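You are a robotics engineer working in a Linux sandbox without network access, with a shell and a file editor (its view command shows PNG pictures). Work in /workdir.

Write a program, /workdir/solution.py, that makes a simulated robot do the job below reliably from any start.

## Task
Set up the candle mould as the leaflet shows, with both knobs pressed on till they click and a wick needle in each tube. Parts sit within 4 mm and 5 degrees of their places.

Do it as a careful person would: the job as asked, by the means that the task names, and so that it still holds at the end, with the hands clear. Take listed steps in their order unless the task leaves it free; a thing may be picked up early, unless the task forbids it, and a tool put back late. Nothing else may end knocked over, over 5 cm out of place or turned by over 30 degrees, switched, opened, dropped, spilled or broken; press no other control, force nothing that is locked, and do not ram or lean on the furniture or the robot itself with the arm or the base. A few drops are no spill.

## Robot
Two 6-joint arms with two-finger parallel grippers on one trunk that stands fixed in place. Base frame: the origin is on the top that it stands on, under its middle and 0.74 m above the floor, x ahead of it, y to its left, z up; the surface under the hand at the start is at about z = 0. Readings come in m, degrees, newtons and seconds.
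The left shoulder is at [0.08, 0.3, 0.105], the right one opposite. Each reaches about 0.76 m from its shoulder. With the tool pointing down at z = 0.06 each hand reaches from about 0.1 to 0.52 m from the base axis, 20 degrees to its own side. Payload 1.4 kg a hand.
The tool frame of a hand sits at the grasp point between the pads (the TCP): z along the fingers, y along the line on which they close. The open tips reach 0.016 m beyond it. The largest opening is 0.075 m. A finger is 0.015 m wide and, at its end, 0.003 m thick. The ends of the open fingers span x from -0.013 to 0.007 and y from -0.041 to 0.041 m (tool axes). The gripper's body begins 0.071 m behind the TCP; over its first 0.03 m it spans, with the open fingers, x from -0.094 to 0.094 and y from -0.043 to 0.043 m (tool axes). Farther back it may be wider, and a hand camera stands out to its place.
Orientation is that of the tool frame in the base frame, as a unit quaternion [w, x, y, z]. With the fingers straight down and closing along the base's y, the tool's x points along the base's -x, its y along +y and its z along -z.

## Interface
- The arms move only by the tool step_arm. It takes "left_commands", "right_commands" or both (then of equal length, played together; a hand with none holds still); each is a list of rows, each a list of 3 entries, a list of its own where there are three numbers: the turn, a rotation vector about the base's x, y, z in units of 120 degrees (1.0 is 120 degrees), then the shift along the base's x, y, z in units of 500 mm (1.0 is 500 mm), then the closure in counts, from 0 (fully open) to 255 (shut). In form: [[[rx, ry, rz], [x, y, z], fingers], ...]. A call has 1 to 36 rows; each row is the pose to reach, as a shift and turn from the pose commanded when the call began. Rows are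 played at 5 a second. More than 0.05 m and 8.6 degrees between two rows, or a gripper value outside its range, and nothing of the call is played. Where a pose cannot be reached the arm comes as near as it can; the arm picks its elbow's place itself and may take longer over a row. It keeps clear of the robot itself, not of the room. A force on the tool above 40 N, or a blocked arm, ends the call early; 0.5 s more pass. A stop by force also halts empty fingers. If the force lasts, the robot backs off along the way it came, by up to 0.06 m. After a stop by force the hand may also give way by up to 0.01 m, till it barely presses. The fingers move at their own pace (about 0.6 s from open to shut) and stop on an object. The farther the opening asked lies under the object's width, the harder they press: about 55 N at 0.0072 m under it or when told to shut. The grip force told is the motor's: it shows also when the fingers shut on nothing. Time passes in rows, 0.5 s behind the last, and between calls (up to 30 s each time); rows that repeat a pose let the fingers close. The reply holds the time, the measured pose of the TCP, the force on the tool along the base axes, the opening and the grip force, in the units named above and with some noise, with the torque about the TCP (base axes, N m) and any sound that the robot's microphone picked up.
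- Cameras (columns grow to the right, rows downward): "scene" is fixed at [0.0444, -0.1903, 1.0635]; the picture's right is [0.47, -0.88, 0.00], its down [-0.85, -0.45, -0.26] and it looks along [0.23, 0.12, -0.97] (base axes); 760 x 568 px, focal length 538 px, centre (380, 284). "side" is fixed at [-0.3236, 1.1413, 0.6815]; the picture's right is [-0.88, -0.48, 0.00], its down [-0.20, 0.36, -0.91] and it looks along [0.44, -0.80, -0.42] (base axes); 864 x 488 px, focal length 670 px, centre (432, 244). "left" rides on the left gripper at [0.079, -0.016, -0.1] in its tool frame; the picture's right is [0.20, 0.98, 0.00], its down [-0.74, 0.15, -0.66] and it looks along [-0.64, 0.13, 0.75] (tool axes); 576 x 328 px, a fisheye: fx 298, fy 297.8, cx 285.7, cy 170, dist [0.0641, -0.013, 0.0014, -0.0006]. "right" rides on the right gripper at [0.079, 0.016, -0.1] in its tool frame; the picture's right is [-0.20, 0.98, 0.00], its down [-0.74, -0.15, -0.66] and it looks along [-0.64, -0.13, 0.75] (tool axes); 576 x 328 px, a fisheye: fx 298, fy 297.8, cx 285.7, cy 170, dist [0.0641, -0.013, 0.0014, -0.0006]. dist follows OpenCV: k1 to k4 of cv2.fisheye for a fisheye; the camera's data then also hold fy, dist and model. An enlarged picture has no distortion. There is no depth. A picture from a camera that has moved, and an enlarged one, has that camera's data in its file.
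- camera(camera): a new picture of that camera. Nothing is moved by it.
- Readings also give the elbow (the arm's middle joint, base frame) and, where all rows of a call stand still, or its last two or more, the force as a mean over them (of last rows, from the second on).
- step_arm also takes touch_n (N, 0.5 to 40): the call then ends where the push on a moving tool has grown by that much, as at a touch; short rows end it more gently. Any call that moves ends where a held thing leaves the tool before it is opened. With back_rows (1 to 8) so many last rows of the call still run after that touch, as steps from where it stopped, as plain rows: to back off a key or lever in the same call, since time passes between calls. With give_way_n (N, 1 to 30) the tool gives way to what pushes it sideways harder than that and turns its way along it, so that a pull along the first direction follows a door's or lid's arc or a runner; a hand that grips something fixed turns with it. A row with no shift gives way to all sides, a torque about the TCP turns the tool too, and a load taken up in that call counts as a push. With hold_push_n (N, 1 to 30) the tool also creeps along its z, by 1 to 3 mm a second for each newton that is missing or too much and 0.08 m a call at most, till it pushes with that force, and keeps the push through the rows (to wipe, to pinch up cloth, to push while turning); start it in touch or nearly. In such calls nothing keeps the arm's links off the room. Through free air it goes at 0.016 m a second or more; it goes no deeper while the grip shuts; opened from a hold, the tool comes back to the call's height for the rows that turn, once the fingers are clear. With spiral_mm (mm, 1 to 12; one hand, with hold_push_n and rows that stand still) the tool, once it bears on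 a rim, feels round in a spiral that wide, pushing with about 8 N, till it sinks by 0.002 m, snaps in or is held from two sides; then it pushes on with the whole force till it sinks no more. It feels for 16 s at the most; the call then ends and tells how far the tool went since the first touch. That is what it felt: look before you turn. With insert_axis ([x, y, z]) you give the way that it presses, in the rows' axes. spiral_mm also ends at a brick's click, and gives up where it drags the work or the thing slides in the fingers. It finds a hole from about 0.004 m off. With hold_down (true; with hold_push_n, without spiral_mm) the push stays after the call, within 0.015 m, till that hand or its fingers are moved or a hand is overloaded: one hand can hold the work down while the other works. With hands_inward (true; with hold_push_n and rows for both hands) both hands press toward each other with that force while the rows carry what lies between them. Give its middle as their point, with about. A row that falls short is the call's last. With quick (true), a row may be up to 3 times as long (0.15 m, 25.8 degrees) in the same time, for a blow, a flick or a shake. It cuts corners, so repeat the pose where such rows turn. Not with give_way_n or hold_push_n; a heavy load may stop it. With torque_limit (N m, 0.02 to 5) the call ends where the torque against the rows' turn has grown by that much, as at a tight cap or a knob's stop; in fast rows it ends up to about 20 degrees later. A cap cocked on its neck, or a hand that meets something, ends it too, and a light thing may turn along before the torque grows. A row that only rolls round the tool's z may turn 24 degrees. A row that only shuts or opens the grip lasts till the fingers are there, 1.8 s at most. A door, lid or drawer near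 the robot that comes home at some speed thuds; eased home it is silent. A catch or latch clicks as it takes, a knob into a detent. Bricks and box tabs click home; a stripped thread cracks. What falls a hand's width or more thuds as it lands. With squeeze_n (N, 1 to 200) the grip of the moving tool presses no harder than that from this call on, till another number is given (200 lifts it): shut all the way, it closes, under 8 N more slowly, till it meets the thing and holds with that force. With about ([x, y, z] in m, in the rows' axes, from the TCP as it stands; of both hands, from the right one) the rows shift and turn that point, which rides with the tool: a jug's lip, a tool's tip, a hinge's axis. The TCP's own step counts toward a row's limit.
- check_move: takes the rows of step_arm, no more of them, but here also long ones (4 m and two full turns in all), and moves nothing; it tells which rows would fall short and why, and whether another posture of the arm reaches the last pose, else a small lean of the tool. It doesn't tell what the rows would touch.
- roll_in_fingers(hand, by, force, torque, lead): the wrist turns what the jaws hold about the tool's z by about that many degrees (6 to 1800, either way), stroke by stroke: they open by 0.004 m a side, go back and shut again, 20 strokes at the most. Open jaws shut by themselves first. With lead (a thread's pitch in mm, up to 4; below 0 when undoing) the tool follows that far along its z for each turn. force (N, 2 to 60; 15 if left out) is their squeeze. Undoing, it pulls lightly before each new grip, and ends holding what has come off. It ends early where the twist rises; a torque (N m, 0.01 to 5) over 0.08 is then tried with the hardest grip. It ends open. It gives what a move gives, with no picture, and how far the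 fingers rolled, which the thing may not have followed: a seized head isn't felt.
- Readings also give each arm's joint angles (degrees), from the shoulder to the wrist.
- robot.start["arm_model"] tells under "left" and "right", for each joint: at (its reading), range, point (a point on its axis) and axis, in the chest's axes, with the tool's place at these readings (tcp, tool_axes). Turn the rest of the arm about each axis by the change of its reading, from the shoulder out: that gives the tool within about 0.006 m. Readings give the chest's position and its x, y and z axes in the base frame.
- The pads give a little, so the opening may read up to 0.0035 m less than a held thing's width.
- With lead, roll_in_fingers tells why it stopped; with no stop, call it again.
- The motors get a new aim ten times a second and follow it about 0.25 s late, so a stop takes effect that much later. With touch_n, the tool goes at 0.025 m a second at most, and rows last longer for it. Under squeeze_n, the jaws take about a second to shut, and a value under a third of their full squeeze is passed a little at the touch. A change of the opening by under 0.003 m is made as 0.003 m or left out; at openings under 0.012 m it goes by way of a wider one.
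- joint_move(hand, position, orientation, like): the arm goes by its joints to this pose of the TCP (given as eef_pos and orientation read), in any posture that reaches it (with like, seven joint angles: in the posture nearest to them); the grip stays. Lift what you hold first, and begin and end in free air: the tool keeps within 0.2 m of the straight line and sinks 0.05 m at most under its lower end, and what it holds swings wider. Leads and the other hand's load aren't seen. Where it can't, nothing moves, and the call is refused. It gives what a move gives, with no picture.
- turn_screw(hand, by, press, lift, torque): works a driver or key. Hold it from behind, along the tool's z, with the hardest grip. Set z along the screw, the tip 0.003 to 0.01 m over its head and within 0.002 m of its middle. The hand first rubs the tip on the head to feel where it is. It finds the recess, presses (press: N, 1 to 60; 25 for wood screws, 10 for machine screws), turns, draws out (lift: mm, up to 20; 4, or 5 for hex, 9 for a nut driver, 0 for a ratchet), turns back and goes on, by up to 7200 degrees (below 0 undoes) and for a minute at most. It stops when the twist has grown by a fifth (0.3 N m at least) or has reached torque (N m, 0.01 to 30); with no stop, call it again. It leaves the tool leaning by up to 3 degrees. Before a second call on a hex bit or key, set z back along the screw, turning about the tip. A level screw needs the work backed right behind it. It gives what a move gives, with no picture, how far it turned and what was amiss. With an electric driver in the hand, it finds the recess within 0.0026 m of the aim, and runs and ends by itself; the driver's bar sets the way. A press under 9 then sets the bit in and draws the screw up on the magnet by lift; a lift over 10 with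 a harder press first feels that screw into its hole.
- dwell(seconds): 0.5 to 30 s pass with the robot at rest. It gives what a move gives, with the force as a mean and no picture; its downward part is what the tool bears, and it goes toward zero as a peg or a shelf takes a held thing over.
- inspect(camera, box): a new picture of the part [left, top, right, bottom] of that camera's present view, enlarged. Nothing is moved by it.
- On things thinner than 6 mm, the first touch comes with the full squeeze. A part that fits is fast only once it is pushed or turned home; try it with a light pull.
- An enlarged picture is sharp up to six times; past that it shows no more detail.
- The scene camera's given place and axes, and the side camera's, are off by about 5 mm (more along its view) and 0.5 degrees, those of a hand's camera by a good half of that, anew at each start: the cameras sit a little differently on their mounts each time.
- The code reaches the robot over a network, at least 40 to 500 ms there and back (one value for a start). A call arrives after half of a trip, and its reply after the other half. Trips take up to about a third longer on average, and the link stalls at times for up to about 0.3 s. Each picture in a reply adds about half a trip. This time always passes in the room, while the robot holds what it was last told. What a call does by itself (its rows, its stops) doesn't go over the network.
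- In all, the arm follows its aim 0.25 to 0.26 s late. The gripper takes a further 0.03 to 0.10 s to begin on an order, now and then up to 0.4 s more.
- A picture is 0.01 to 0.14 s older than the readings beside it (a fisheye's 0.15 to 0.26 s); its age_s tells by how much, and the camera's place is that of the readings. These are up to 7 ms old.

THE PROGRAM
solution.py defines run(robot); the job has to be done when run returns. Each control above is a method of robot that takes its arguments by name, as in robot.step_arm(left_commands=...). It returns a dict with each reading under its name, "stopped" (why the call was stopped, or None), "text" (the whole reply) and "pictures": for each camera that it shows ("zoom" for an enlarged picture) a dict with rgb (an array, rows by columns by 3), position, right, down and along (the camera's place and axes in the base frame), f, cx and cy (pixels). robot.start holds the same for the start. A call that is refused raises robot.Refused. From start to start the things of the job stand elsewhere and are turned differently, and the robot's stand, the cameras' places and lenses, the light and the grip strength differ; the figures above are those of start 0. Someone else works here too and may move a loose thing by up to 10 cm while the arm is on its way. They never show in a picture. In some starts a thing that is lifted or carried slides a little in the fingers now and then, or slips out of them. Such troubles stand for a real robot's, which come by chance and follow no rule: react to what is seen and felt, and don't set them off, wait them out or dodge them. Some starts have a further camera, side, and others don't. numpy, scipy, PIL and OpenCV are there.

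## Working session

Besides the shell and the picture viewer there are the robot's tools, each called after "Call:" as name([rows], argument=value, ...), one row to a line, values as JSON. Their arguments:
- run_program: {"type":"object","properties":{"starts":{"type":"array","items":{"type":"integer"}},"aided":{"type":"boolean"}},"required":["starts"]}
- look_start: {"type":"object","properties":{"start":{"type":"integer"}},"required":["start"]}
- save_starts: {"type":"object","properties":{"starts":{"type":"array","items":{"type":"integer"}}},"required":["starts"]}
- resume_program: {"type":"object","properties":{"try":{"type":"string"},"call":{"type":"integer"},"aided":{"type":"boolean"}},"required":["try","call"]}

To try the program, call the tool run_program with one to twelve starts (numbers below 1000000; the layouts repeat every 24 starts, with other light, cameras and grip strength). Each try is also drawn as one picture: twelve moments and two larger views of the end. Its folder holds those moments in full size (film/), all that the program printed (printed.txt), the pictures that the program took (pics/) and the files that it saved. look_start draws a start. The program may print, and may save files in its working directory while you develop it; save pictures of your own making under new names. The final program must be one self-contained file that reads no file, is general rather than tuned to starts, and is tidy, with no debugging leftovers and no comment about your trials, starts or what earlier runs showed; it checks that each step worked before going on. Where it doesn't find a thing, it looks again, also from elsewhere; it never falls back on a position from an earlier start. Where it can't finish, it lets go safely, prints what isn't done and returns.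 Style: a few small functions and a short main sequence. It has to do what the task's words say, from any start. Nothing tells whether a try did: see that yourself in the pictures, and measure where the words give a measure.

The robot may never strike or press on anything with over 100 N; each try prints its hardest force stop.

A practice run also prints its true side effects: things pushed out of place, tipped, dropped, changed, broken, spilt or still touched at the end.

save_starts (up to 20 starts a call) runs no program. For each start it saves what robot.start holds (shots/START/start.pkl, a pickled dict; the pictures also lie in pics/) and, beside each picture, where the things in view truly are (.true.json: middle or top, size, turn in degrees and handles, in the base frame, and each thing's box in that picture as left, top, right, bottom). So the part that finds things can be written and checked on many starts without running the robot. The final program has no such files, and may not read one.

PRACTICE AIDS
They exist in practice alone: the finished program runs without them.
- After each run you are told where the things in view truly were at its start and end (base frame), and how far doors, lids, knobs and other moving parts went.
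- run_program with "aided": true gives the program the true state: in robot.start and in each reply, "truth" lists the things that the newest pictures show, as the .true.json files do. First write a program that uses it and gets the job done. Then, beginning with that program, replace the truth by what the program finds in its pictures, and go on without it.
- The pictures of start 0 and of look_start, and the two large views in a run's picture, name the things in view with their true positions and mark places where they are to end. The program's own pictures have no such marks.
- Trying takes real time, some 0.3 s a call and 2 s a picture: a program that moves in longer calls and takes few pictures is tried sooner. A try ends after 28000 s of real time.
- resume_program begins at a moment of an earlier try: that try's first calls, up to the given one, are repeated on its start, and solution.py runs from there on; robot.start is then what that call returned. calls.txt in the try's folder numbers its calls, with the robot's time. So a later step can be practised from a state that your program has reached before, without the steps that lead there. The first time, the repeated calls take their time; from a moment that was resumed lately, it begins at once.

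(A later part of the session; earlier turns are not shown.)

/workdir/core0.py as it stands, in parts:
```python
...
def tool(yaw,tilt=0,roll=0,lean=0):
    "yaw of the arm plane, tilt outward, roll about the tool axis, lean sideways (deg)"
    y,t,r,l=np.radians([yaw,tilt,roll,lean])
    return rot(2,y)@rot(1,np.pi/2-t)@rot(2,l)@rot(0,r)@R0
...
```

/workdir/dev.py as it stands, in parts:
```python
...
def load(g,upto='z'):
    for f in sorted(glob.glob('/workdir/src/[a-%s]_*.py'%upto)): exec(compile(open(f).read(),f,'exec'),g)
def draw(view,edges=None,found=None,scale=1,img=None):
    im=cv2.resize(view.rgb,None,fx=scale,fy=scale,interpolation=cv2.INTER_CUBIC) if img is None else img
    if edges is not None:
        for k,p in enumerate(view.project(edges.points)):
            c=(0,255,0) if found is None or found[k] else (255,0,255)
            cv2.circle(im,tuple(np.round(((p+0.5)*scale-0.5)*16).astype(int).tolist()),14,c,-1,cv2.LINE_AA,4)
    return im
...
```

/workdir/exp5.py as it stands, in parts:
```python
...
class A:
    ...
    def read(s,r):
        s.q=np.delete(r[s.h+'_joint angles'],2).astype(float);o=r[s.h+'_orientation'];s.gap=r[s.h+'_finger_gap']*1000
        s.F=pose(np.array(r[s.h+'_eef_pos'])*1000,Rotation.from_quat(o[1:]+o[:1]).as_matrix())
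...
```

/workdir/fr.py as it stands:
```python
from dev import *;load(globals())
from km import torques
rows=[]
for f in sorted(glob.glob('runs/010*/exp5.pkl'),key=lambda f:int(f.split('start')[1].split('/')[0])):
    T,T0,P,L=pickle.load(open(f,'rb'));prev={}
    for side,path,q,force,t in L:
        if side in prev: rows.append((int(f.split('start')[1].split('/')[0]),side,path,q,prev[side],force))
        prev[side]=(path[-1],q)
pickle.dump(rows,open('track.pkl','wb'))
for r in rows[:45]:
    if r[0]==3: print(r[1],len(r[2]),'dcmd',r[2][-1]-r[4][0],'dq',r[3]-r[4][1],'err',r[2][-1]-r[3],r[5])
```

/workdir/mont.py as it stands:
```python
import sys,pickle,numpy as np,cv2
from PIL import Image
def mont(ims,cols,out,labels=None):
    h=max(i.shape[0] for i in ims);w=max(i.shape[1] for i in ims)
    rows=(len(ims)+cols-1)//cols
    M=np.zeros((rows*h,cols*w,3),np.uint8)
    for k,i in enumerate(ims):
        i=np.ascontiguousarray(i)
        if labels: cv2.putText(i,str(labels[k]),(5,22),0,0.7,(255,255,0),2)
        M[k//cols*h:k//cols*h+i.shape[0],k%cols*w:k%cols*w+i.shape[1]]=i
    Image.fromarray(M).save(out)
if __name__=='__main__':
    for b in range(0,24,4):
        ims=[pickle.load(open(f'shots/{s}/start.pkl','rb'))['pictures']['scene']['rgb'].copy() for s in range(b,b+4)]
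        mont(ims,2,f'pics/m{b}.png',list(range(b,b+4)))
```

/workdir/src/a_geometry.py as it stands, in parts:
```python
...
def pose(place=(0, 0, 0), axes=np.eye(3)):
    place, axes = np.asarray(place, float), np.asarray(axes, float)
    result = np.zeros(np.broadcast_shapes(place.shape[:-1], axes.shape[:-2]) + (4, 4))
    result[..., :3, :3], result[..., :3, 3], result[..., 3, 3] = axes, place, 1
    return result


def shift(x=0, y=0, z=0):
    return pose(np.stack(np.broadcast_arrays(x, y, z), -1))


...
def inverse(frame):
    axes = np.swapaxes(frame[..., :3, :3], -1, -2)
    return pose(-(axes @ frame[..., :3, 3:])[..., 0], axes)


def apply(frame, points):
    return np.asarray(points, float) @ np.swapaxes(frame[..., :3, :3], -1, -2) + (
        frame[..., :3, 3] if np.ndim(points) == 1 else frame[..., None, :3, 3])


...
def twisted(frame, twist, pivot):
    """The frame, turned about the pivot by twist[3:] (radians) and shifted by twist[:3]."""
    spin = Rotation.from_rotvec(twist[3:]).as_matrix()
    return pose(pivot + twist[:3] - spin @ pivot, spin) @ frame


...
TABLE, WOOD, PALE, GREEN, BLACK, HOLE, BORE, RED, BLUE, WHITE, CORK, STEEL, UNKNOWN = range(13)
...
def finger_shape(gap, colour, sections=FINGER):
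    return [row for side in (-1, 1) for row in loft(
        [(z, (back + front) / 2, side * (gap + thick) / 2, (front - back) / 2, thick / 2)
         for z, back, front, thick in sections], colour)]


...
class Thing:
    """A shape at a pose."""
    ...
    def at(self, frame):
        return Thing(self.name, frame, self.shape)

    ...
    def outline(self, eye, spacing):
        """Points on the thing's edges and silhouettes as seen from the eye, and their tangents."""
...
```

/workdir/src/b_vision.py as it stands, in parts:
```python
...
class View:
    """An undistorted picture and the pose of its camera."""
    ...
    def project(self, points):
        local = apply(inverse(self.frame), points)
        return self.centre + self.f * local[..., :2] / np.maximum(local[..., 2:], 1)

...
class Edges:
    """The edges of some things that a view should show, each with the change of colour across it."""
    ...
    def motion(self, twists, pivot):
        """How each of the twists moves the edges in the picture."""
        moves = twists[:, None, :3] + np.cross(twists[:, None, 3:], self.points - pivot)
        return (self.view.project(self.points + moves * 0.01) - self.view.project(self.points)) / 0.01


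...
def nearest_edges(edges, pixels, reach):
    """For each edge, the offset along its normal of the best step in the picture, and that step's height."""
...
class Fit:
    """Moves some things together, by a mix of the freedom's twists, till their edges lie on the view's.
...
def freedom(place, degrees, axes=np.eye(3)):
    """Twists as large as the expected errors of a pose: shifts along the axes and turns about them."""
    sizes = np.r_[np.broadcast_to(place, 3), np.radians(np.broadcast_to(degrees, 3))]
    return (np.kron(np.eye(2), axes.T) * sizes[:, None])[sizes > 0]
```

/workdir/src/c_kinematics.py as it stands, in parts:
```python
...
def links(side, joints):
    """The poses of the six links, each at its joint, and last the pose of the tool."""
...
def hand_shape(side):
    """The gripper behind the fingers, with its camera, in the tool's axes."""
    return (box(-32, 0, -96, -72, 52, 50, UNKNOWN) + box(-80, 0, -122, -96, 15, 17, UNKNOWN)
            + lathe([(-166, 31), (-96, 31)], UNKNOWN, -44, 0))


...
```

Call:
run_program(starts=[3,15,20], aided=true)

```text
start 3: the program ran to its end; ended at 210 s after 136 calls; force stops 0; side effects: none; picture: runs/010_start3/film.png
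truly, at the start (base frame, m): rack plate middle [0.228, 0.1, 0.018], turned -90.0 degrees; slim mould tube middle [0.308, 0.392, 0.067], turned -90.0 degrees; blue wick needle middle [0.346, -0.13, 0.062], turned -90.0 degrees; slim mould tube middle [0.308, 0.328, 0.067], turned -90.0 degrees; blue wick needle middle [0.346, -0.194, 0.062], turned -90.0 degrees; thick mould tube middle [0.335, 0.262, 0.016], turned 90.0 degrees; red wick needle middle [0.299, -0.059, 0.011], turned -110.0 degrees; thick mould tube middle [0.458, 0.2, 0.016], turned -175.0 degrees; red wick needle middle [0.52, -0.204, 0.011], turned -116.0 degrees; black knob middle [0.147, 0.164, 0.015], turned 153.0 degrees; black knob middle [0.463, -0.038, 0.015], turned 3.0 degrees; candle mould leaflet middle [0.633, 0.134, 0.133], turned -90.0 degrees
truly, at the end (base frame, m): rack plate middle [0.228, 0.1, 0.018], turned -90.0 degrees; slim mould tube middle [0.308, 0.392, 0.067], turned -90.0 degrees; blue wick needle middle [0.346, -0.13, 0.062], turned -90.0 degrees; slim mould tube middle [0.308, 0.328, 0.067], turned -90.0 degrees; blue wick needle middle [0.346, -0.194, 0.062], turned -90.0 degrees; thick mould tube middle [0.335, 0.262, 0.016], turned 90.0 degrees; red wick needle middle [0.299, -0.059, 0.011], turned -110.0 degrees; thick mould tube middle [0.458, 0.2, 0.016], turned -175.0 degrees; red wick needle middle [0.52, -0.204, 0.011], turned -116.0 degrees; black knob middle [0.147, 0.164, 0.015], turned 153.0 degrees; black knob middle [0.463, -0.038, 0.015], turned 3.0 degrees; candle mould leaflet middle [0.633, 0.134, 0.133], turned -90.0 degrees

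start 15: the program ran to its end; ended at 210 s after 134 calls; force stops 0; side effects: none; picture: runs/010_start15/film.png
truly, at the start (base frame, m): rack plate middle [0.152, 0.23, 0.006], turned 93.0 degrees; slim mould tube middle [0.308, 0.342, 0.067], turned -90.0 degrees; blue wick needle middle [0.346, -0.18, 0.062], turned -90.0 degrees; slim mould tube middle [0.308, 0.278, 0.067], turned -90.0 degrees; blue wick needle middle [0.346, -0.244, 0.062], turned -90.0 degrees; thick mould tube middle [0.454, 0.436, 0.016], turned -140.0 degrees; red wick needle middle [0.598, -0.274, 0.011], turned -96.0 degrees; thick mould tube middle [0.31, 0.41, 0.016], turned -102.0 degrees; red wick needle middle [0.228, -0.268, 0.011], turned 24.0 degrees; black knob middle [0.475, -0.281, 0.015], turned -71.0 degrees; black knob middle [0.229, -0.119, 0.015], turned 140.0 degrees; candle mould leaflet middle [0.613, 0.081, 0.133], turned -102.0 degrees
truly, at the end (base frame, m): rack plate middle [0.152, 0.23, 0.006], turned 93.0 degrees; slim mould tube middle [0.308, 0.342, 0.067], turned -90.0 degrees; blue wick needle middle [0.346, -0.18, 0.062], turned -90.0 degrees; slim mould tube middle [0.308, 0.278, 0.067], turned -90.0 degrees; blue wick needle middle [0.346, -0.244, 0.062], turned -90.0 degrees; thick mould tube middle [0.454, 0.436, 0.016], turned -140.0 degrees; red wick needle middle [0.598, -0.274, 0.011], turned -96.0 degrees; thick mould tube middle [0.31, 0.41, 0.016], turned -102.0 degrees; red wick needle middle [0.228, -0.268, 0.011], turned 24.0 degrees; black knob middle [0.475, -0.281, 0.015], turned -71.0 degrees; black knob middle [0.229, -0.119, 0.015], turned 140.0 degrees

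start 20: the program ran to its end; ended at 119 s after 95 calls; force stops 0; side effects: none; picture: runs/010_start20/film.png
truly, at the start (base frame, m): rack plate middle [0.435, 0.062, 0.006], turned 92.0 degrees; slim mould tube middle [0.308, 0.392, 0.067], turned -90.0 degrees; blue wick needle middle [0.346, -0.13, 0.062], turned -90.0 degrees; slim mould tube middle [0.308, 0.328, 0.067], turned -90.0 degrees; blue wick needle middle [0.346, -0.194, 0.062], turned -90.0 degrees; thick mould tube middle [0.438, 0.342, 0.016], turned 175.0 degrees; red wick needle middle [0.168, 0.091, 0.011], turned -6.0 degrees; thick mould tube middle [0.218, 0.232, 0.016], turned -12.0 degrees; red wick needle middle [0.236, -0.291, 0.011], turned 174.0 degrees; black knob middle [0.247, -0.157, 0.015], turned 3.0 degrees; black knob middle [0.523, -0.091, 0.015], turned -160.0 degrees; candle mould leaflet middle [0.625, 0.183, 0.133], turned -83.0 degrees
truly, at the end (base frame, m): rack plate middle [0.435, 0.062, 0.006], turned 92.0 degrees; slim mould tube middle [0.308, 0.392, 0.067], turned -90.0 degrees; blue wick needle middle [0.346, -0.13, 0.062], turned -90.0 degrees; slim mould tube middle [0.308, 0.328, 0.067], turned -90.0 degrees; blue wick needle middle [0.346, -0.194, 0.062], turned -90.0 degrees; thick mould tube middle [0.438, 0.342, 0.016], turned 175.0 degrees; red wick needle middle [0.168, 0.091, 0.011], turned -6.0 degrees; thick mould tube middle [0.218, 0.232, 0.016], turned -12.0 degrees; red wick needle middle [0.236, -0.291, 0.011], turned 174.0 degrees; black knob middle [0.247, -0.157, 0.015], turned 3.0 degrees; black knob middle [0.523, -0.091, 0.015], turned -160.0 degrees
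```

```bash
cd /workdir && sed -i 's#runs/00\[89\]\*/exp4.pkl#runs/010*/exp5.pkl#; s/r\[0\]==0/r[0]==3/' fr.py && python fr.py
```

```text
-1 23 dcmd [-88.4  -30.55  14.32 -25.07   0.3   -0.4 ] dq [-88.1 -29.8  13.8 -24.6   0.7  -0.2] err [-0.4 -0.4  0.1 -0.2 -0.4 -0.2] [0.0, 0.1, 0.5]
1 23 dcmd [-88.4  -31.49  16.74 -26.65   0.2   -0.5 ] dq [-88.3 -30.9  16.4 -26.2   0.3  -0.4] err [-0.2 -0.3  0.1 -0.2  0.  -0.1] [-0.4, 0.7, 1.3]
1 34 dcmd [ 87.22 -10.17  50.76   7.6   43.02 -98.1 ] dq [ 86.7 -10.4  50.7   7.2  42.8 -98.3] err [ 0.32 -0.07  0.16  0.2   0.22  0.1 ] [0.1, -0.8, 0.3]
1 1 dcmd [-0.54  0.41 -0.4  -0.4   0.08 -0.54] dq [-0.2  0.1  0.  -0.1  0.1 -0.2] err [-0.02  0.23 -0.24 -0.1   0.2  -0.25] [-1.3, -0.3, -0.2]
1 1 dcmd [ 0.03 -0.11  0.68 -0.13  0.1   0.64] dq [-0.1  0.   0.3  0.   0.   0.3] err [ 0.12  0.12  0.14 -0.22  0.31  0.1 ] [-1.1, -0.6, -0.9]
1 1 dcmd [0. 0. 0. 0. 0. 0.] dq [ 0.2  0.   0.  -0.1  0.   0.1] err [-0.08  0.12  0.14 -0.12  0.31 -0.  ] [0.0, -0.1, 0.2]
1 1 dcmd [-0.23 -1.81  1.41 -1.82  0.04 -2.36] dq [ 0.  -1.5  1.4 -1.6  0.2 -1.8] err [-0.32 -0.19  0.15 -0.34  0.14 -0.56] [0.2, 0.2, 0.3]
1 1 dcmd [ 1.58  2.99 -2.44  2.79 -0.66  2.96] dq [ 1.   2.4 -1.9  2.  -0.4  2. ] err [ 0.27  0.4  -0.39  0.45 -0.12  0.4 ] [-0.2, -0.6, 0.1]
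1 1 dcmd [0. 0. 0. 0. 0. 0.] dq [ 0.   0.   0.   0.   0.  -0.1] err [ 0.27  0.4  -0.39  0.45 -0.12  0.5 ] [-1.2, -1.0, -0.3]
1 1 dcmd [ 1.42 -5.57  3.33  2.16 -1.9   2.88] dq [ 1.6 -4.8  2.7  2.4 -1.5  3.2] err [ 0.08 -0.37  0.24  0.21 -0.52  0.18] [-0.3, -1.1, 0.0]
1 1 dcmd [-2.33  1.18 -3.86 -0.74  4.86 -6.09] dq [-2.   0.6 -3.1 -0.5  4.2 -5.5] err [-0.25  0.21 -0.51 -0.03  0.14 -0.4 ] [-0.2, 0.5, 0.2]
1 1 dcmd [0. 0. 0. 0. 0. 0.] dq [0. 0. 0. 0. 0. 0.] err [-0.25  0.21 -0.51 -0.03  0.14 -0.4 ] [-1.2, 0.1, 0.2]
1 1 dcmd [ 0.21  2.69  0.38 -2.18 -2.34  1.63] dq [-0.1  2.4  0.  -2.  -1.9  0.8] err [ 0.06  0.5  -0.13 -0.21 -0.3   0.43] [-1.4, -0.1, 0.7]
1 1 dcmd [ 1.24  1.3   1.29  0.48 -0.84  2.35] dq [ 1.1  1.7  0.7  0.2 -0.9  2.6] err [ 0.2   0.1   0.46  0.07 -0.24  0.18] [0.6, -1.2, 0.4]
1 1 dcmd [0. 0. 0. 0. 0. 0.] dq [ 0.   0.   0.   0.   0.  -0.1] err [ 0.2   0.1   0.46  0.07 -0.24  0.28] [-0.6, -0.9, 0.6]
1 23 dcmd [ 67.6   13.2  -48.39   7.26 -40.32  54.12] dq [ 67.9  13.1 -47.6   7.  -40.1  54.8] err [-0.1   0.2  -0.33  0.33 -0.46 -0.4 ] [-1.5, -0.2, -1.1]
1 1 dcmd [-0.14  0.04  0.1  -0.09 -0.25 -0.15] dq [-0.1  0.  -0.1  0.1 -0.3 -0.2] err [-0.14  0.23 -0.14  0.14 -0.41 -0.35] [0.5, 0.7, 1.3]
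1 1 dcmd [ 0.51 -0.14  0.06  0.23  0.49  0.48] dq [0.1 0.  0.  0.1 0.  0. ] err [ 0.27  0.09 -0.08  0.28  0.08  0.13] [0.4, 0.2, -1.2]
1 1 dcmd [0. 0. 0. 0. 0. 0.] dq [0. 0. 0. 0. 0. 0.] err [ 0.27  0.09 -0.08  0.28  0.08  0.13] [0.8, 0.5, -1.1]
1 1 dcmd [-1.65  0.44 -0.71 -0.02 -0.78 -1.68] dq [-1.2  0.4 -0.8  0.4 -0.5 -1.3] err [-0.19  0.14  0.01 -0.15 -0.2  -0.26] [-0.5, -1.0, -1.6]
1 1 dcmd [ 1.45 -0.4   0.8  -0.54  0.19  2.6 ] dq [ 1.   0.   0.4 -0.4  0.1  2. ] err [ 0.27 -0.26  0.41 -0.29 -0.11  0.34] [0.3, 0.8, 0.8]
1 1 dcmd [0. 0. 0. 0. 0. 0.] dq [ 0.   0.   0.   0.  -0.1 -0.1] err [ 0.27 -0.26  0.41 -0.29 -0.01  0.44] [1.0, 0.9, 0.4]
1 1 dcmd [ 2.85  4.54 -5.18  1.98  1.76  1.07] dq [ 2.9  4.2 -4.5  1.6  1.5  1.3] err [ 0.22  0.07 -0.27  0.09  0.25  0.22] [-1.3, -2.5, -2.2]
1 1 dcmd [-7.34 -1.89  5.43 -2.27 -4.68 -7.9 ] dq [-6.9 -1.2  4.1 -1.5 -4.3 -7.1] err [-0.22 -0.62  1.06 -0.68 -0.12 -0.58] [-0.6, -0.6, -0.5]
1 1 dcmd [0. 0. 0. 0. 0. 0.] dq [0.  0.  0.1 0.  0.1 0. ] err [-0.22 -0.62  0.96 -0.68 -0.22 -0.58] [0.0, 0.7, 1.1]
1 1 dcmd [ 5.18 -3.44  0.47  0.39  3.9   7.41] dq [ 4.9 -3.5  0.6  0.1  3.3  6.7] err [ 0.06 -0.56  0.82 -0.39  0.38  0.13] [0.3, -0.3, -1.0]
1 1 dcmd [-0.35  0.7  -1.13  0.28  0.34 -1.23] dq [ 0.1  0.2 -0.7  0.2  0.7 -0.5] err [-0.39 -0.06  0.39 -0.31  0.02 -0.59] [-0.1, -0.3, -0.5]
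1 1 dcmd [0. 0. 0. 0. 0. 0.] dq [0. 0. 0. 0. 0. 0.] err [-0.39 -0.06  0.39 -0.31  0.02 -0.59] [-0.1, -0.3, -0.2]
1 14 dcmd [-34.29  -7.78  39.28 -22.68 -67.24  -2.62] dq [-34.1  -7.5  39.  -22.7 -66.5  -2.9] err [-0.58 -0.34  0.67 -0.29 -0.72 -0.31] [0.8, 0.1, 0.0]
1 1 dcmd [-0.04 -0.09 -0.24  0.62  0.25 -0.42] dq [-0.3  0.   0.   0.1  0.  -0.4] err [-0.32 -0.43  0.43  0.23 -0.47 -0.33] [1.2, 1.1, -0.9]
1 1 dcmd [-0.1   0.28 -0.05 -0.05 -0.14  0.06] dq [-0.3  0.1  0.   0.2 -0.3 -0.4] err [-0.12 -0.24  0.38 -0.03 -0.31  0.13] [-0.5, 0.3, 0.4]
1 1 dcmd [0. 0. 0. 0. 0. 0.] dq [ 0.  -0.1  0.   0.   0.   0. ] err [-0.12 -0.14  0.38 -0.03 -0.31  0.13] [-0.2, 0.7, -0.1]
1 1 dcmd [ 0.76  0.78 -0.57 -1.09  0.93  0.8 ] dq [ 0.4  0.5  0.  -1.1  0.3  1.1] err [ 0.24  0.13 -0.19 -0.02  0.31 -0.17] [-0.4, 0.0, -0.9]
1 1 dcmd [-1.23 -3.38  3.57 -1.74 -1.93  0.66] dq [-0.7 -2.7  3.  -1.5 -1.3  0.1] err [-0.29 -0.55  0.38 -0.26 -0.32  0.39] [1.4, 0.0, 0.3]
1 1 dcmd [0. 0. 0. 0. 0. 0.] dq [0. 0. 0. 0. 0. 0.] err [-0.29 -0.55  0.38 -0.26 -0.32  0.39] [0.3, 0.3, 0.2]
1 1 dcmd [ 0.98  0.06 -3.1   9.46  1.73 -5.67] dq [ 0.4 -0.1 -2.8  9.4  1.  -5.5] err [ 0.29 -0.39  0.08 -0.2   0.41  0.23] [-1.1, 0.3, -0.1]
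1 1 dcmd [-0.39  4.96 -3.68 -0.41 -0.74 -1.4 ] dq [ 0.   4.5 -3.5 -0.4 -0.1 -0.8] err [-0.09  0.07 -0.1  -0.21 -0.23 -0.37] [-2.0, -0.3, -1.9]
1 1 dcmd [0. 0. 0. 0. 0. 0.] dq [0. 0. 0. 0. 0. 0.] err [-0.09  0.07 -0.1  -0.21 -0.23 -0.37] [-0.7, 0.3, -1.5]
1 1 dcmd [ 0.91 -4.19  5.03 -8.34 -0.64  7.77] dq [ 0.6 -3.6  4.5 -8.4 -0.6  7.3] err [ 0.21 -0.53  0.43 -0.15 -0.27  0.1 ] [2.8, -0.2, 0.2]
1 1 dcmd [ 0.08 -0.25  0.31 -1.3   2.08  2.03] dq [ 0.2 -0.5  0.2 -1.   1.4  2. ] err [ 0.09 -0.27  0.55 -0.44  0.42  0.13] [0.7, -1.7, -1.2]
1 1 dcmd [0. 0. 0. 0. 0. 0.] dq [ 0.1 -0.1  0.1 -0.1  0.3  0.1] err [-0.01 -0.17  0.45 -0.34  0.12  0.03] [0.5, 0.7, 0.2]
1 14 dcmd [ 30.52  -9.46 -11.35  11.72  71.81  25.49] dq [ 30.4  -9.9 -10.3  11.1  71.6  25.3] err [ 0.11  0.27 -0.6   0.28  0.32  0.22] [0.7, 0.4, -0.1]
1 1 dcmd [ 0.23  0.21 -0.08  0.14  0.22  0.16] dq [ 0.3  0.5 -0.6  0.5  0.1  0.1] err [ 0.04 -0.02 -0.08 -0.08  0.44  0.28] [0.1, -0.4, -1.0]
1 1 dcmd [ 0.01 -0.4  -0.07  0.39 -0.18  0.08] dq [ 0.  -0.1 -0.1  0.3  0.   0.4] err [ 0.05 -0.31 -0.05  0.01  0.26 -0.04] [0.3, 0.0, -0.8]
1 1 dcmd [0. 0. 0. 0. 0. 0.] dq [0. 0. 0. 0. 0. 0.] err [ 0.05 -0.31 -0.05  0.01  0.26 -0.04] [0.6, 0.1, 0.2]
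```

```bash
cd /workdir && python - <<'E'
from dev import *;load(globals())
from km import torques
R=pickle.load(open('track.pkl','rb'))
for st in (3,15,20):
    G=[r for r in R if r[0]==st and len(r[2])==1 and abs(r[2][-1]-r[4][0]).max()>0]
    need=np.array([r[2][-1]-r[4][1] for r in G]);err=np.array([r[2][-1]-r[3] for r in G]);print(st,len(G))
    for lo,hi in((0,.3),(.3,.6),(.6,1),(1,2),(2,20)):
        m=(abs(need)>=lo)&(abs(need)<hi);e=np.where(m,err*np.sign(need),np.nan);print(lo,hi,np.nanmean(e,0),np.nanstd(e,0))
    print('mean',err.mean(0))
    G=[r for r in R if r[0]==st and len(r[2])>4]
    d=np.array([r[2][-1]-r[2][-6] for r in G]);err=np.array([r[2][-1]-r[3] for r in G]);e=err*np.sign(d);print('long',e.mean(0),e.std(0))
    print(np.array([links(r[1],r[2][-1])[6][:3,3]-links(r[1],r[3])[6][:3,3] for r in R if r[0]==st]).std(0))
p=pickle.load(open('runs/007_start3/exp3.pkl','rb'))[1][3][1];print({k:v for k,v in p.items() if k!='rgb'})
E
```

```text
3 80
0 0.3 [0.09 0.09 0.14 0.08 0.11 0.1 ] [0.12 0.19 0.16 0.18 0.09 0.11]
0.3 0.6 [0.16 0.24 0.21 0.15 0.29 0.24] [0.1  0.12 0.28 0.23 0.14 0.11]
0.6 1 [0.24 0.28 0.27 0.35 0.33 0.12] [0.09 0.15 0.25 0.3  0.17 0.31]
1 2 [0.2  0.32 0.33 0.41 0.33 0.36] [0.1  0.24 0.27 0.33 0.16 0.19]
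2 20 [0.19 0.33 0.4  0.28 0.27 0.31] [0.1  0.18 0.27 0.38 0.19 0.31]
mean [-0.01 -0.04  0.1  -0.17  0.01 -0.1 ]
long [0.19 0.35 0.37 0.44 0.27 0.28] [0.19 0.29 0.35 0.29 0.27 0.37]
[1.15 1.06 1.46]
15 80
0 0.3 [0.07 0.08 0.01 0.06 0.07 0.04] [0.12 0.1  0.1  0.16 0.1  0.11]
0.3 0.6 [0.17 0.25 0.24 0.21 0.19 0.05] [0.11 0.17 0.13 0.23 0.17 0.15]
0.6 1 [0.18 0.26 0.34 0.22 0.29 0.24] [0.08 0.19 0.3  0.33 0.2  0.2 ]
1 2 [0.23 0.32 0.37 0.39 0.28 0.27] [0.12 0.13 0.18 0.33 0.11 0.19]
2 20 [0.21 0.41 0.52 0.38 0.29 0.25] [0.13 0.2  0.25 0.24 0.16 0.17]
mean [-0.07  0.1  -0.03 -0.01  0.04 -0.02]
long [0.19 0.29 0.32 0.25 0.19 0.26] [0.11 0.18 0.24 0.31 0.24 0.19]
[1.11 0.99 1.53]
20 56
0 0.3 [0.12 0.12 0.02 0.14 0.01 0.08] [0.15 0.11 0.19 0.21 0.16 0.12]
0.3 0.6 [0.17 0.23 0.3  0.18 0.17 0.15] [0.11 0.16 0.09 0.2  0.22 0.2 ]
0.6 1 [0.17 0.2  0.34 0.07 0.18 0.19] [0.22 0.22 0.27 0.33 0.14 0.29]
1 2 [0.21 0.38 0.3  0.26 0.41 0.23] [0.21 0.26 0.23 0.36 0.15 0.26]
2 20 [0.31 0.23 0.51 0.37 0.25 0.41] [0.28 0.24 0.33 0.3  0.07 0.35]
mean [-0.04 -0.02 -0.02  0.03  0.01  0.06]
long [0.18 0.09 0.03 0.2  0.14 0.22] [0.13 0.34 0.26 0.32 0.23 0.19]
[1.2  1.21 1.72]
{'position': array([0.43, 0.15, 0.36]), 'right': array([-0.98, -0.05, -0.19]), 'down': array([-0.07,  0.99,  0.08]), 'along': array([ 0.18,  0.09, -0.98]), 'f': 307.1, 'cx': 284.4, 'cy': 340.8, 'age_s': 0.243}
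```

```bash
cd /workdir && cat exp2.py | tail -22; python - <<'E'
from dev import *;load(globals())
log=pickle.load(open('runs/006_start3/exp2.pkl','rb'))
print(type(log),len(log))
for l in log: print([x if isinstance(x,(str,int,float)) else (x['rgb'].shape,x['f']) if isinstance(x,dict) and 'rgb' in x else type(x).__name__ for x in l])
E
```

```text
def run(robot):
    log=[]
    A={h:Arm(robot,h) for h in SIGN}
    up=np.radians([0,0,85,55,90,0]);park=np.radians([-85,0,85,55,90,0])
    for a in A.values():
        a.line(a.cp+[0,0,0.02]);u=up.copy();u[0]=a.q[0];a.joint(u,park,hold=2)
    a=A['left'];a.joint(up)
    def shot(cam):
        c=robot.start['pictures'][cam];P=a.p+a.R@[-0.01,0,-0.08]
        u,v=proj(c,P);w=c['f']*0.2/np.linalg.norm(P-c['position']);h=w*c['rgb'].shape[0]/c['rgb'].shape[1]
        log.append((cam,robot.inspect(camera=cam,box=[int(u-w),int(v-h),int(u+w),int(v+h)])['pictures']['zoom'],a.p.copy(),a.R.copy(),a.q.copy(),a.gap))
    for q in ([50,-40,140,-10,90,0],[50,-40,140,-10,90,90],[50,-40,140,-10,90,-90]):
        a.joint(np.radians(q),hold=3)
        for g in (0,200):
            a.grip=g;a.line(a.cp,hold=4)
            shot('scene')
            log.append(('left',robot.camera(camera='left')['pictures']['left'],a.p.copy(),a.R.copy(),a.q.copy(),a.gap))
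    for g in (0,64,128,192,255):
        a.grip=g;a.line(a.cp,hold=4);print(g,a.gap)
        log.append(('zoom',robot.inspect(camera='left',box=[140,20,430,310])['pictures']['zoom'],a.p.copy(),a.R.copy(),a.q.copy(),a.gap))
    log.append(('zoom',robot.inspect(camera='left',box=[0,0,576,328])['pictures']['zoom'],a.p.copy(),a.R.copy(),a.q.copy(),a.gap))
    pickle.dump(log,open('exp2.pkl','wb'))
<class 'list'> 18
['scene', ((568, 760, 3), 1545.9), 'ndarray', 'ndarray', 'ndarray', 0.0749]
['left', ((328, 576, 3), 298.0), 'ndarray', 'ndarray', 'ndarray', 0.0749]
['scene', ((568, 760, 3), 1545.9), 'ndarray', 'ndarray', 'ndarray', 0.0162]
['left', ((328, 576, 3), 298.0), 'ndarray', 'ndarray', 'ndarray', 0.0162]
['scene', ((568, 760, 3), 1469.5), 'ndarray', 'ndarray', 'ndarray', 0.0749]
['left', ((328, 576, 3), 298.0), 'ndarray', 'ndarray', 'ndarray', 0.0749]
['scene', ((568, 760, 3), 1469.5), 'ndarray', 'ndarray', 'ndarray', 0.0165]
['left', ((328, 576, 3), 298.0), 'ndarray', 'ndarray', 'ndarray', 0.0165]
['scene', ((568, 760, 3), 1502.8), 'ndarray', 'ndarray', 'ndarray', 0.0749]
['left', ((328, 576, 3), 298.0), 'ndarray', 'ndarray', 'ndarray', 0.0749]
['scene', ((568, 760, 3), 1502.8), 'ndarray', 'ndarray', 'ndarray', 0.0165]
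['left', ((328, 576, 3), 298.0), 'ndarray', 'ndarray', 'ndarray', 0.0165]
['zoom', ((576, 576, 3), 510.8), 'ndarray', 'ndarray', 'ndarray', 0.0749]
['zoom', ((576, 576, 3), 510.8), 'ndarray', 'ndarray', 'ndarray', 0.0558]
['zoom', ((576, 576, 3), 510.8), 'ndarray', 'ndarray', 'ndarray', 0.038]
['zoom', ((576, 576, 3), 510.8), 'ndarray', 'ndarray', 'ndarray', 0.0188]
['zoom', ((576, 576, 3), 510.8), 'ndarray', 'ndarray', 'ndarray', 0.0]
['zoom', ((576, 576, 3), 186.5), 'ndarray', 'ndarray', 'ndarray', 0.0]
```

```bash
cd /workdir && cat > t.py <<'E'
from dev import *;load(globals())
log=pickle.load(open('runs/006_start3/exp2.pkl','rb'))
ims=[]
for k in (2,4,6,12,15,17):
    l=log[k];v=View(l[1]);tool=pose(l[2]*1000,l[3]);th=Thing('f',tool,finger_shape(l[5]*1000,GREEN)+(hand_shape(-1) if k<12 else []))
    im=np.clip(255*(v.rgb/255.)**0.55,0,255).astype(np.uint8)
    if k<12:
        ft=Fit(v,[Thing('f',tool,finger_shape(l[5]*1000,BLACK))],[],freedom(6,2),tool[:3,3],2,3000);th=th.at(ft.motion@tool);print(ft.quality)
    for p in v.project(th.outline(v.eye,2.5)[0]): cv2.circle(im,tuple(np.round(p).astype(int).tolist()),0,(0,255,0),-1)
    if k<12: c=v.project(apply(tool,[-20,0,-50.])).astype(int);im=cv2.resize(im[max(c[1]-170,0):c[1]+170,max(c[0]-170,0):c[0]+170],(576,576),interpolation=cv2.INTER_CUBIC)
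    ims.append(im)
mont(ims,3,'pics/a.png')
E
python t.py
```

```text
0.42216642184348196
0.30954665381282354
0.4455585601847169
```

View /workdir/pics/a.png

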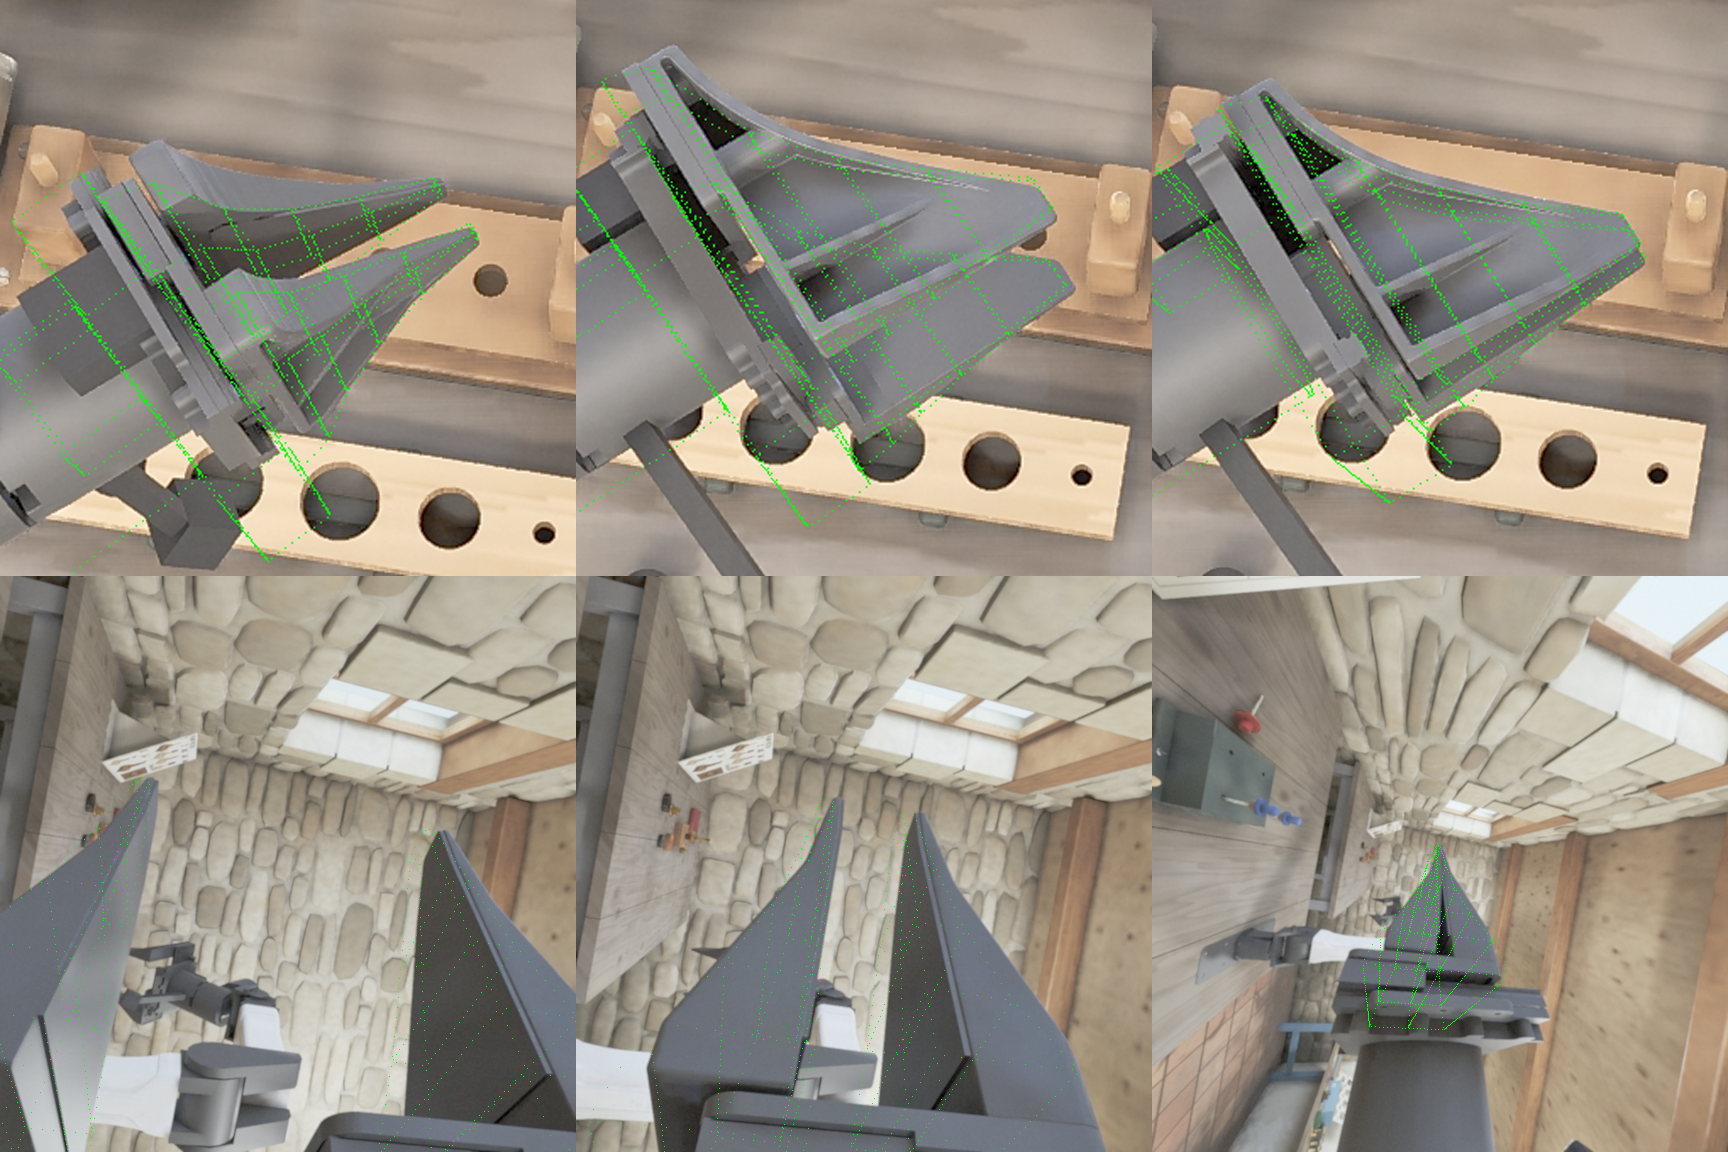

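```bash
cd /workdir && cat > ba2.py <<'E'
from dev import *;load(globals())
from scipy.spatial import cKDTree
Vs=[];groups={}
for k,o in enumerate(pickle.load(open('calib.pkl','rb'))):
    if k%6: continue
    v=View(o[7]);v.frame=inverse(o[3])@v.frame;Vs.append((groups.setdefault((o[0],o[1]),len(groups)),v,75,o[1]))
g3=[g for k,g in groups.items() if 'start3' in k[0] and k[1]==-1][0]
log=pickle.load(open('runs/006_start3/exp2.pkl','rb'))
for k in (12,13,14,15,16)*2:
    l=log[k];v=View(l[1]);v.frame=inverse(pose(l[2]*1000,l[3]))@v.frame;Vs.append((g3,v,l[5]*1000,-1))
ng=len(groups)
for k in (0,2,4,6,8,10):
    l=log[k];v=View(l[1]);v.frame=inverse(pose(l[2]*1000,l[3]))@v.frame;Vs.append((ng,v,l[5]*1000,-1));ng+=1
UP=shift(0,0,3000)
for _,v,_,_ in Vs: v.frame=UP@v.frame
S=np.array([(-72,-96,10,29),(-58,-92,10,29),(-45,-62,9,20),(-28,-42,8,12),(-8,-25,7,7),(16,-6,5,3)],float);S0=S.copy()
th=lambda S,gap:Thing('f',UP,finger_shape(gap,STEEL,S))
for g,v,gap,side in Vs:
    if g>=len(groups): v.frame=inverse(Fit(v,[th(S,gap)],[],freedom(6,2),UP[:3,3],2,3000).motion)@v.frame
tot=np.zeros((ng,6))
for it,reach in enumerate((12,12,9,9,6,6,4,4,3,3,2)):
    N=18+6*ng;H=np.zeros((N,N));b=np.zeros(N);good=[]
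    for g,v,gap,side in Vs:
        t=th(S,gap);E=Edges(v,[t],[Thing('h',UP,hand_shape(side))],2);px=v.project(E.points);off,h=nearest_edges(E,px,reach);w=h/(h+.15)/(1+(2.5*off/reach)**2)**2*(1 if g<len(groups) else 3)
        good.append(((abs(off)<1.3)&(h>.1)).mean());idx=cKDTree(t.outline(v.eye,2)[0]).query(E.points)[1];J=[];cols=[]
        for k in range(18):
            S1=S.copy();S1[k//3,1+k%3]+=1e-4;P1=th(S1,gap).outline(v.eye,2)[0]
            if len(P1)!=len(t.outline(v.eye,2)[0]): S1[k//3,1+k%3]-=2e-4;continue
            J.append(((v.project(P1[idx])-px)*E.normals).sum(1)/1e-4);cols.append(k)
        J+=list(-(E.motion(freedom(1,1),v.eye if g<len(groups) else UP[:3,3])*E.normals).sum(-1));cols+=list(18+6*g+np.arange(6));J=np.array(J);H[np.ix_(cols,cols)]+=J*w@J.T;b[cols]+=J*w@off
    pr=np.r_[np.full(18,5.),np.concatenate([[20]*3+[2000]*3 if g<len(groups) else [.5]*3+[3]*3 for g in range(ng)])]
    x=np.linalg.solve(H+np.diag(pr),b-pr*np.r_[(S-S0)[:,1:].ravel(),tot.ravel()]);S[:,1:]+=x[:18].reshape(6,3);tot+=x[18:].reshape(-1,6)
    for g,v,_,_ in Vs: v.frame=twisted(v.frame,x[18+6*g:][:6]*np.r_[1,1,1,np.radians([1,1,1])],v.eye if g<len(groups) else UP[:3,3])
print(np.round(good,2));print(S)
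for k,g in groups.items(): v=[v for gg,v,_,_ in Vs if gg==g][0];print(k,tot[g,:3]@v.frame[:3,:3],tot[g,3:]@v.frame[:3,:3])
ims=[]
for k in (0,8,31,33,41,43):
    g,v,gap,side=Vs[k];E=Edges(v,[th(S,gap)],[Thing('h',UP,hand_shape(side))],2);im=draw(v,E,img=np.clip(255*(v.rgb/255.)**0.55,0,255).astype(np.uint8));ims.append(im[:576,:576] if k<40 else im[:,90:666])
mont(ims,3,'pics/a.png')
E
python ba2.py
```

```text
[0.56 0.23 0.55 0.67 0.71 0.25 0.13 0.24 0.37 0.34 0.34 0.39 0.33 0.4  0.35 0.29 0.35 0.18 0.33 0.21 0.34 0.34 0.43 0.31 0.21 0.34 0.55 0.56 0.59 0.48 0.28 0.32 0.3  0.31 0.35 0.28 0.32 0.3  0.31
 0.35 0.57 0.69 0.52 0.6  0.68 0.62]
[[-72.   -95.68   9.63  29.13]
 [-58.   -90.83   8.54  29.86]
 [-45.   -60.     8.18  21.89]
 [-28.   -41.07   7.97  14.64]
 [ -8.   -25.09   7.26   7.47]
 [ 16.    -6.1    7.02   2.95]]
('runs/007_start15/exp3.pkl', -1) [-1.55 -0.82  0.8 ] [ 0.01 -0.04  0.01]
('runs/007_start15/exp3.pkl', 1) [0.13 1.   0.02] [-0.02  0.   -0.01]
('runs/007_start20/exp3.pkl', -1) [ 0.08 -0.45 -0.19] [ 0.01  0.   -0.  ]
('runs/007_start20/exp3.pkl', 1) [ 0.5   0.28 -0.13] [-0.01  0.01 -0.  ]
('runs/007_start3/exp3.pkl', -1) [-0.82 -0.97 -0.51] [ 0.02 -0.03 -0.  ]
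('runs/007_start3/exp3.pkl', 1) [0.28 0.34 1.32] [-0.    0.01 -0.  ]
```

View /workdir/pics/a.png

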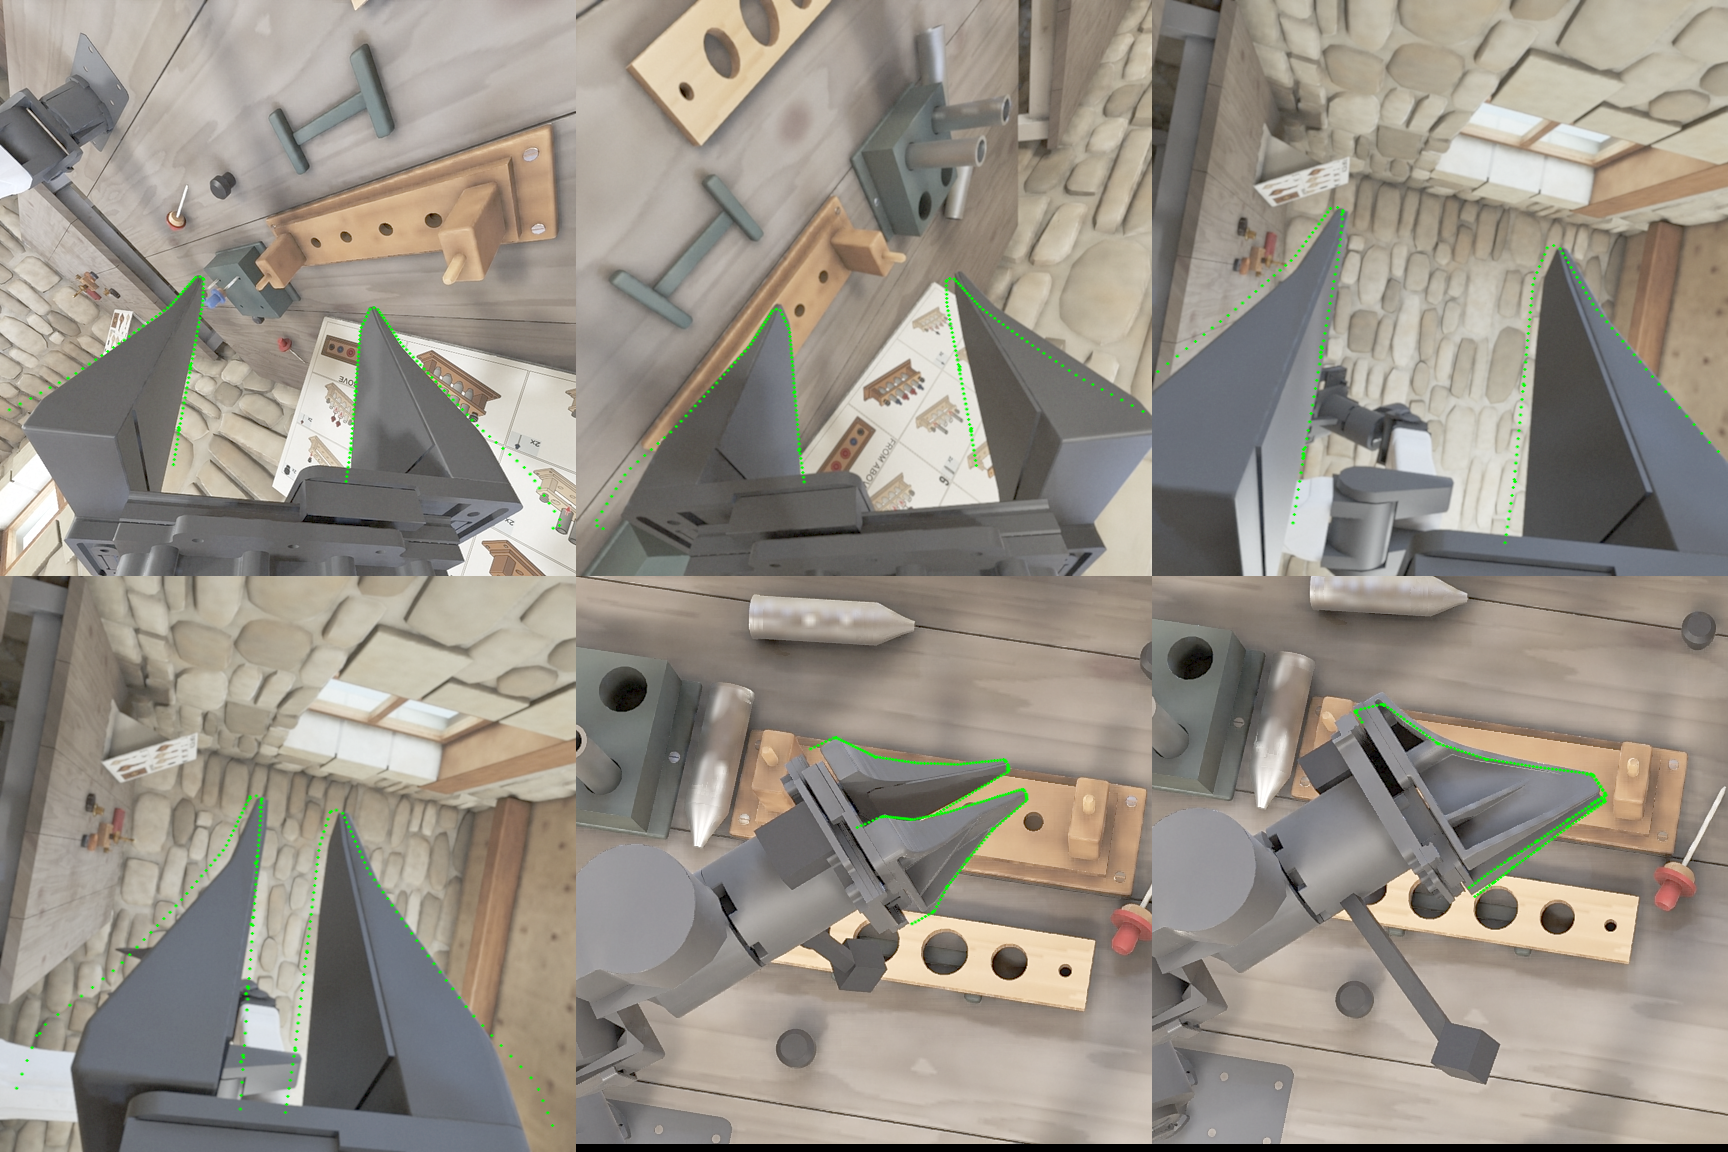

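```bash
cd /workdir && python - <<'E'
s=open('ba2.py').read()
s=s.replace("S=np.array([(-72,-96,10,29),(-58,-92,10,29),(-45,-62,9,20),(-28,-42,8,12),(-8,-25,7,7),(16,-6,5,3)],float)","S=np.array([(-36,-48,7,13),(-26,-39,7,10),(-16,-31,7,8),(-6,-24,7,6),(5,-15,7,4.5),(16,-6,6,3)],float)")
s=s.replace("[Thing('h',UP,hand_shape(side))]","[Thing('h',UP,hand_shape(side)+finger_shape(gap,UNKNOWN,[(-72,-96,11,29),(-58,-92,11,29),(-36,-52,10,17)]))]")
s=s.replace("tot=np.zeros((ng,6))","""tot=np.zeros((ng,6))
for g in range(len(groups)):
    M=[]
    for gg,v,gap,side in Vs:
        if gg==g: f=Fit(v,[th(S,gap)],[Thing('h',UP,hand_shape(side)+finger_shape(gap,UNKNOWN,[(-72,-96,11,29),(-58,-92,11,29),(-36,-52,10,17)]))],freedom(3,0),v.eye,1.5,2000);M.append(f.motion[:3,3])
    print(g,np.median(M,0),np.std(M,0));tot[g,:3]=-np.median(M,0)
    for gg,v,_,_ in Vs:
        if gg==g: v.frame=pose(tot[g,:3])@v.frame
""")
s=s.replace("(12,12,9,9,6,6,4,4,3,3,2)","(6,6,4,4,3,3,3,2,2,2)").replace("[20]*3+[2000]*3","[.5]*3+[100]*3").replace("np.full(18,5.)","np.full(18,2.)")
open('ba2.py','w').write(s)
E
python ba2.py; python -c "
from PIL import Image
i=Image.open('pics/a.png');o=Image.new('RGB',(1400,760))
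for k,(x,y) in enumerate(((130,240),(730,240),(1300,190),(190,770))): o.paste(i.crop((x,y,x+350,y+190)).resize((700,380),3),(k%2*700,k//2*380))
o.save('pics/a.png')"
```

```text
0 [ 1.98  1.61 -1.01] [0.49 0.77 0.35]
1 [ 6.79  3.28 -2.36] [0.91 0.9  0.62]
2 [ 2.39 -1.12 -2.13] [0.64 1.   0.28]
3 [ 6.97 -2.68 -4.85] [0.9  0.75 0.29]
4 [ 1.78  2.6  -1.84] [1.29 0.59 1.74]
5 [ 2.75  0.01 -1.32] [0.42 0.74 0.19]
[0.55 0.16 0.8  0.88 0.82 0.2  0.12 0.84 0.81 0.84 0.16 0.12 0.59 0.81 0.79 0.75 0.61 0.19 0.49 0.43 0.34 0.24 0.44 0.44 0.57 0.22 0.83 0.79 0.77 0.59 0.75 0.75 0.84 0.54 0.52 0.75 0.75 0.84 0.54
 0.52 0.72 0.72 0.89 0.8  0.89 0.83]
[[-36.   -45.58   7.61  14.37]
 [-26.   -37.42   7.3   12.01]
 [-16.   -29.94   6.66   8.64]
 [ -6.   -22.52   5.97   6.57]
 [  5.   -14.29   5.41   5.05]
 [ 16.    -5.29   5.65   2.85]]
('runs/007_start15/exp3.pkl', -1) [-1.95  1.15  1.16] [ 0.04 -0.03 -0.05]
('runs/007_start15/exp3.pkl', 1) [-1.68  3.78  6.48] [-0.   -0.02  0.02]
('runs/007_start20/exp3.pkl', -1) [0.92 0.37 2.37] [ 0.02  0.02 -0.01]
('runs/007_start20/exp3.pkl', 1) [3.7  2.38 6.06] [-0.01  0.05 -0.  ]
('runs/007_start3/exp3.pkl', -1) [-2.86 -1.08  2.36] [ 0.02  0.01 -0.18]
('runs/007_start3/exp3.pkl', 1) [0.41 2.12 2.66] [-0.01 -0.    0.01]
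```

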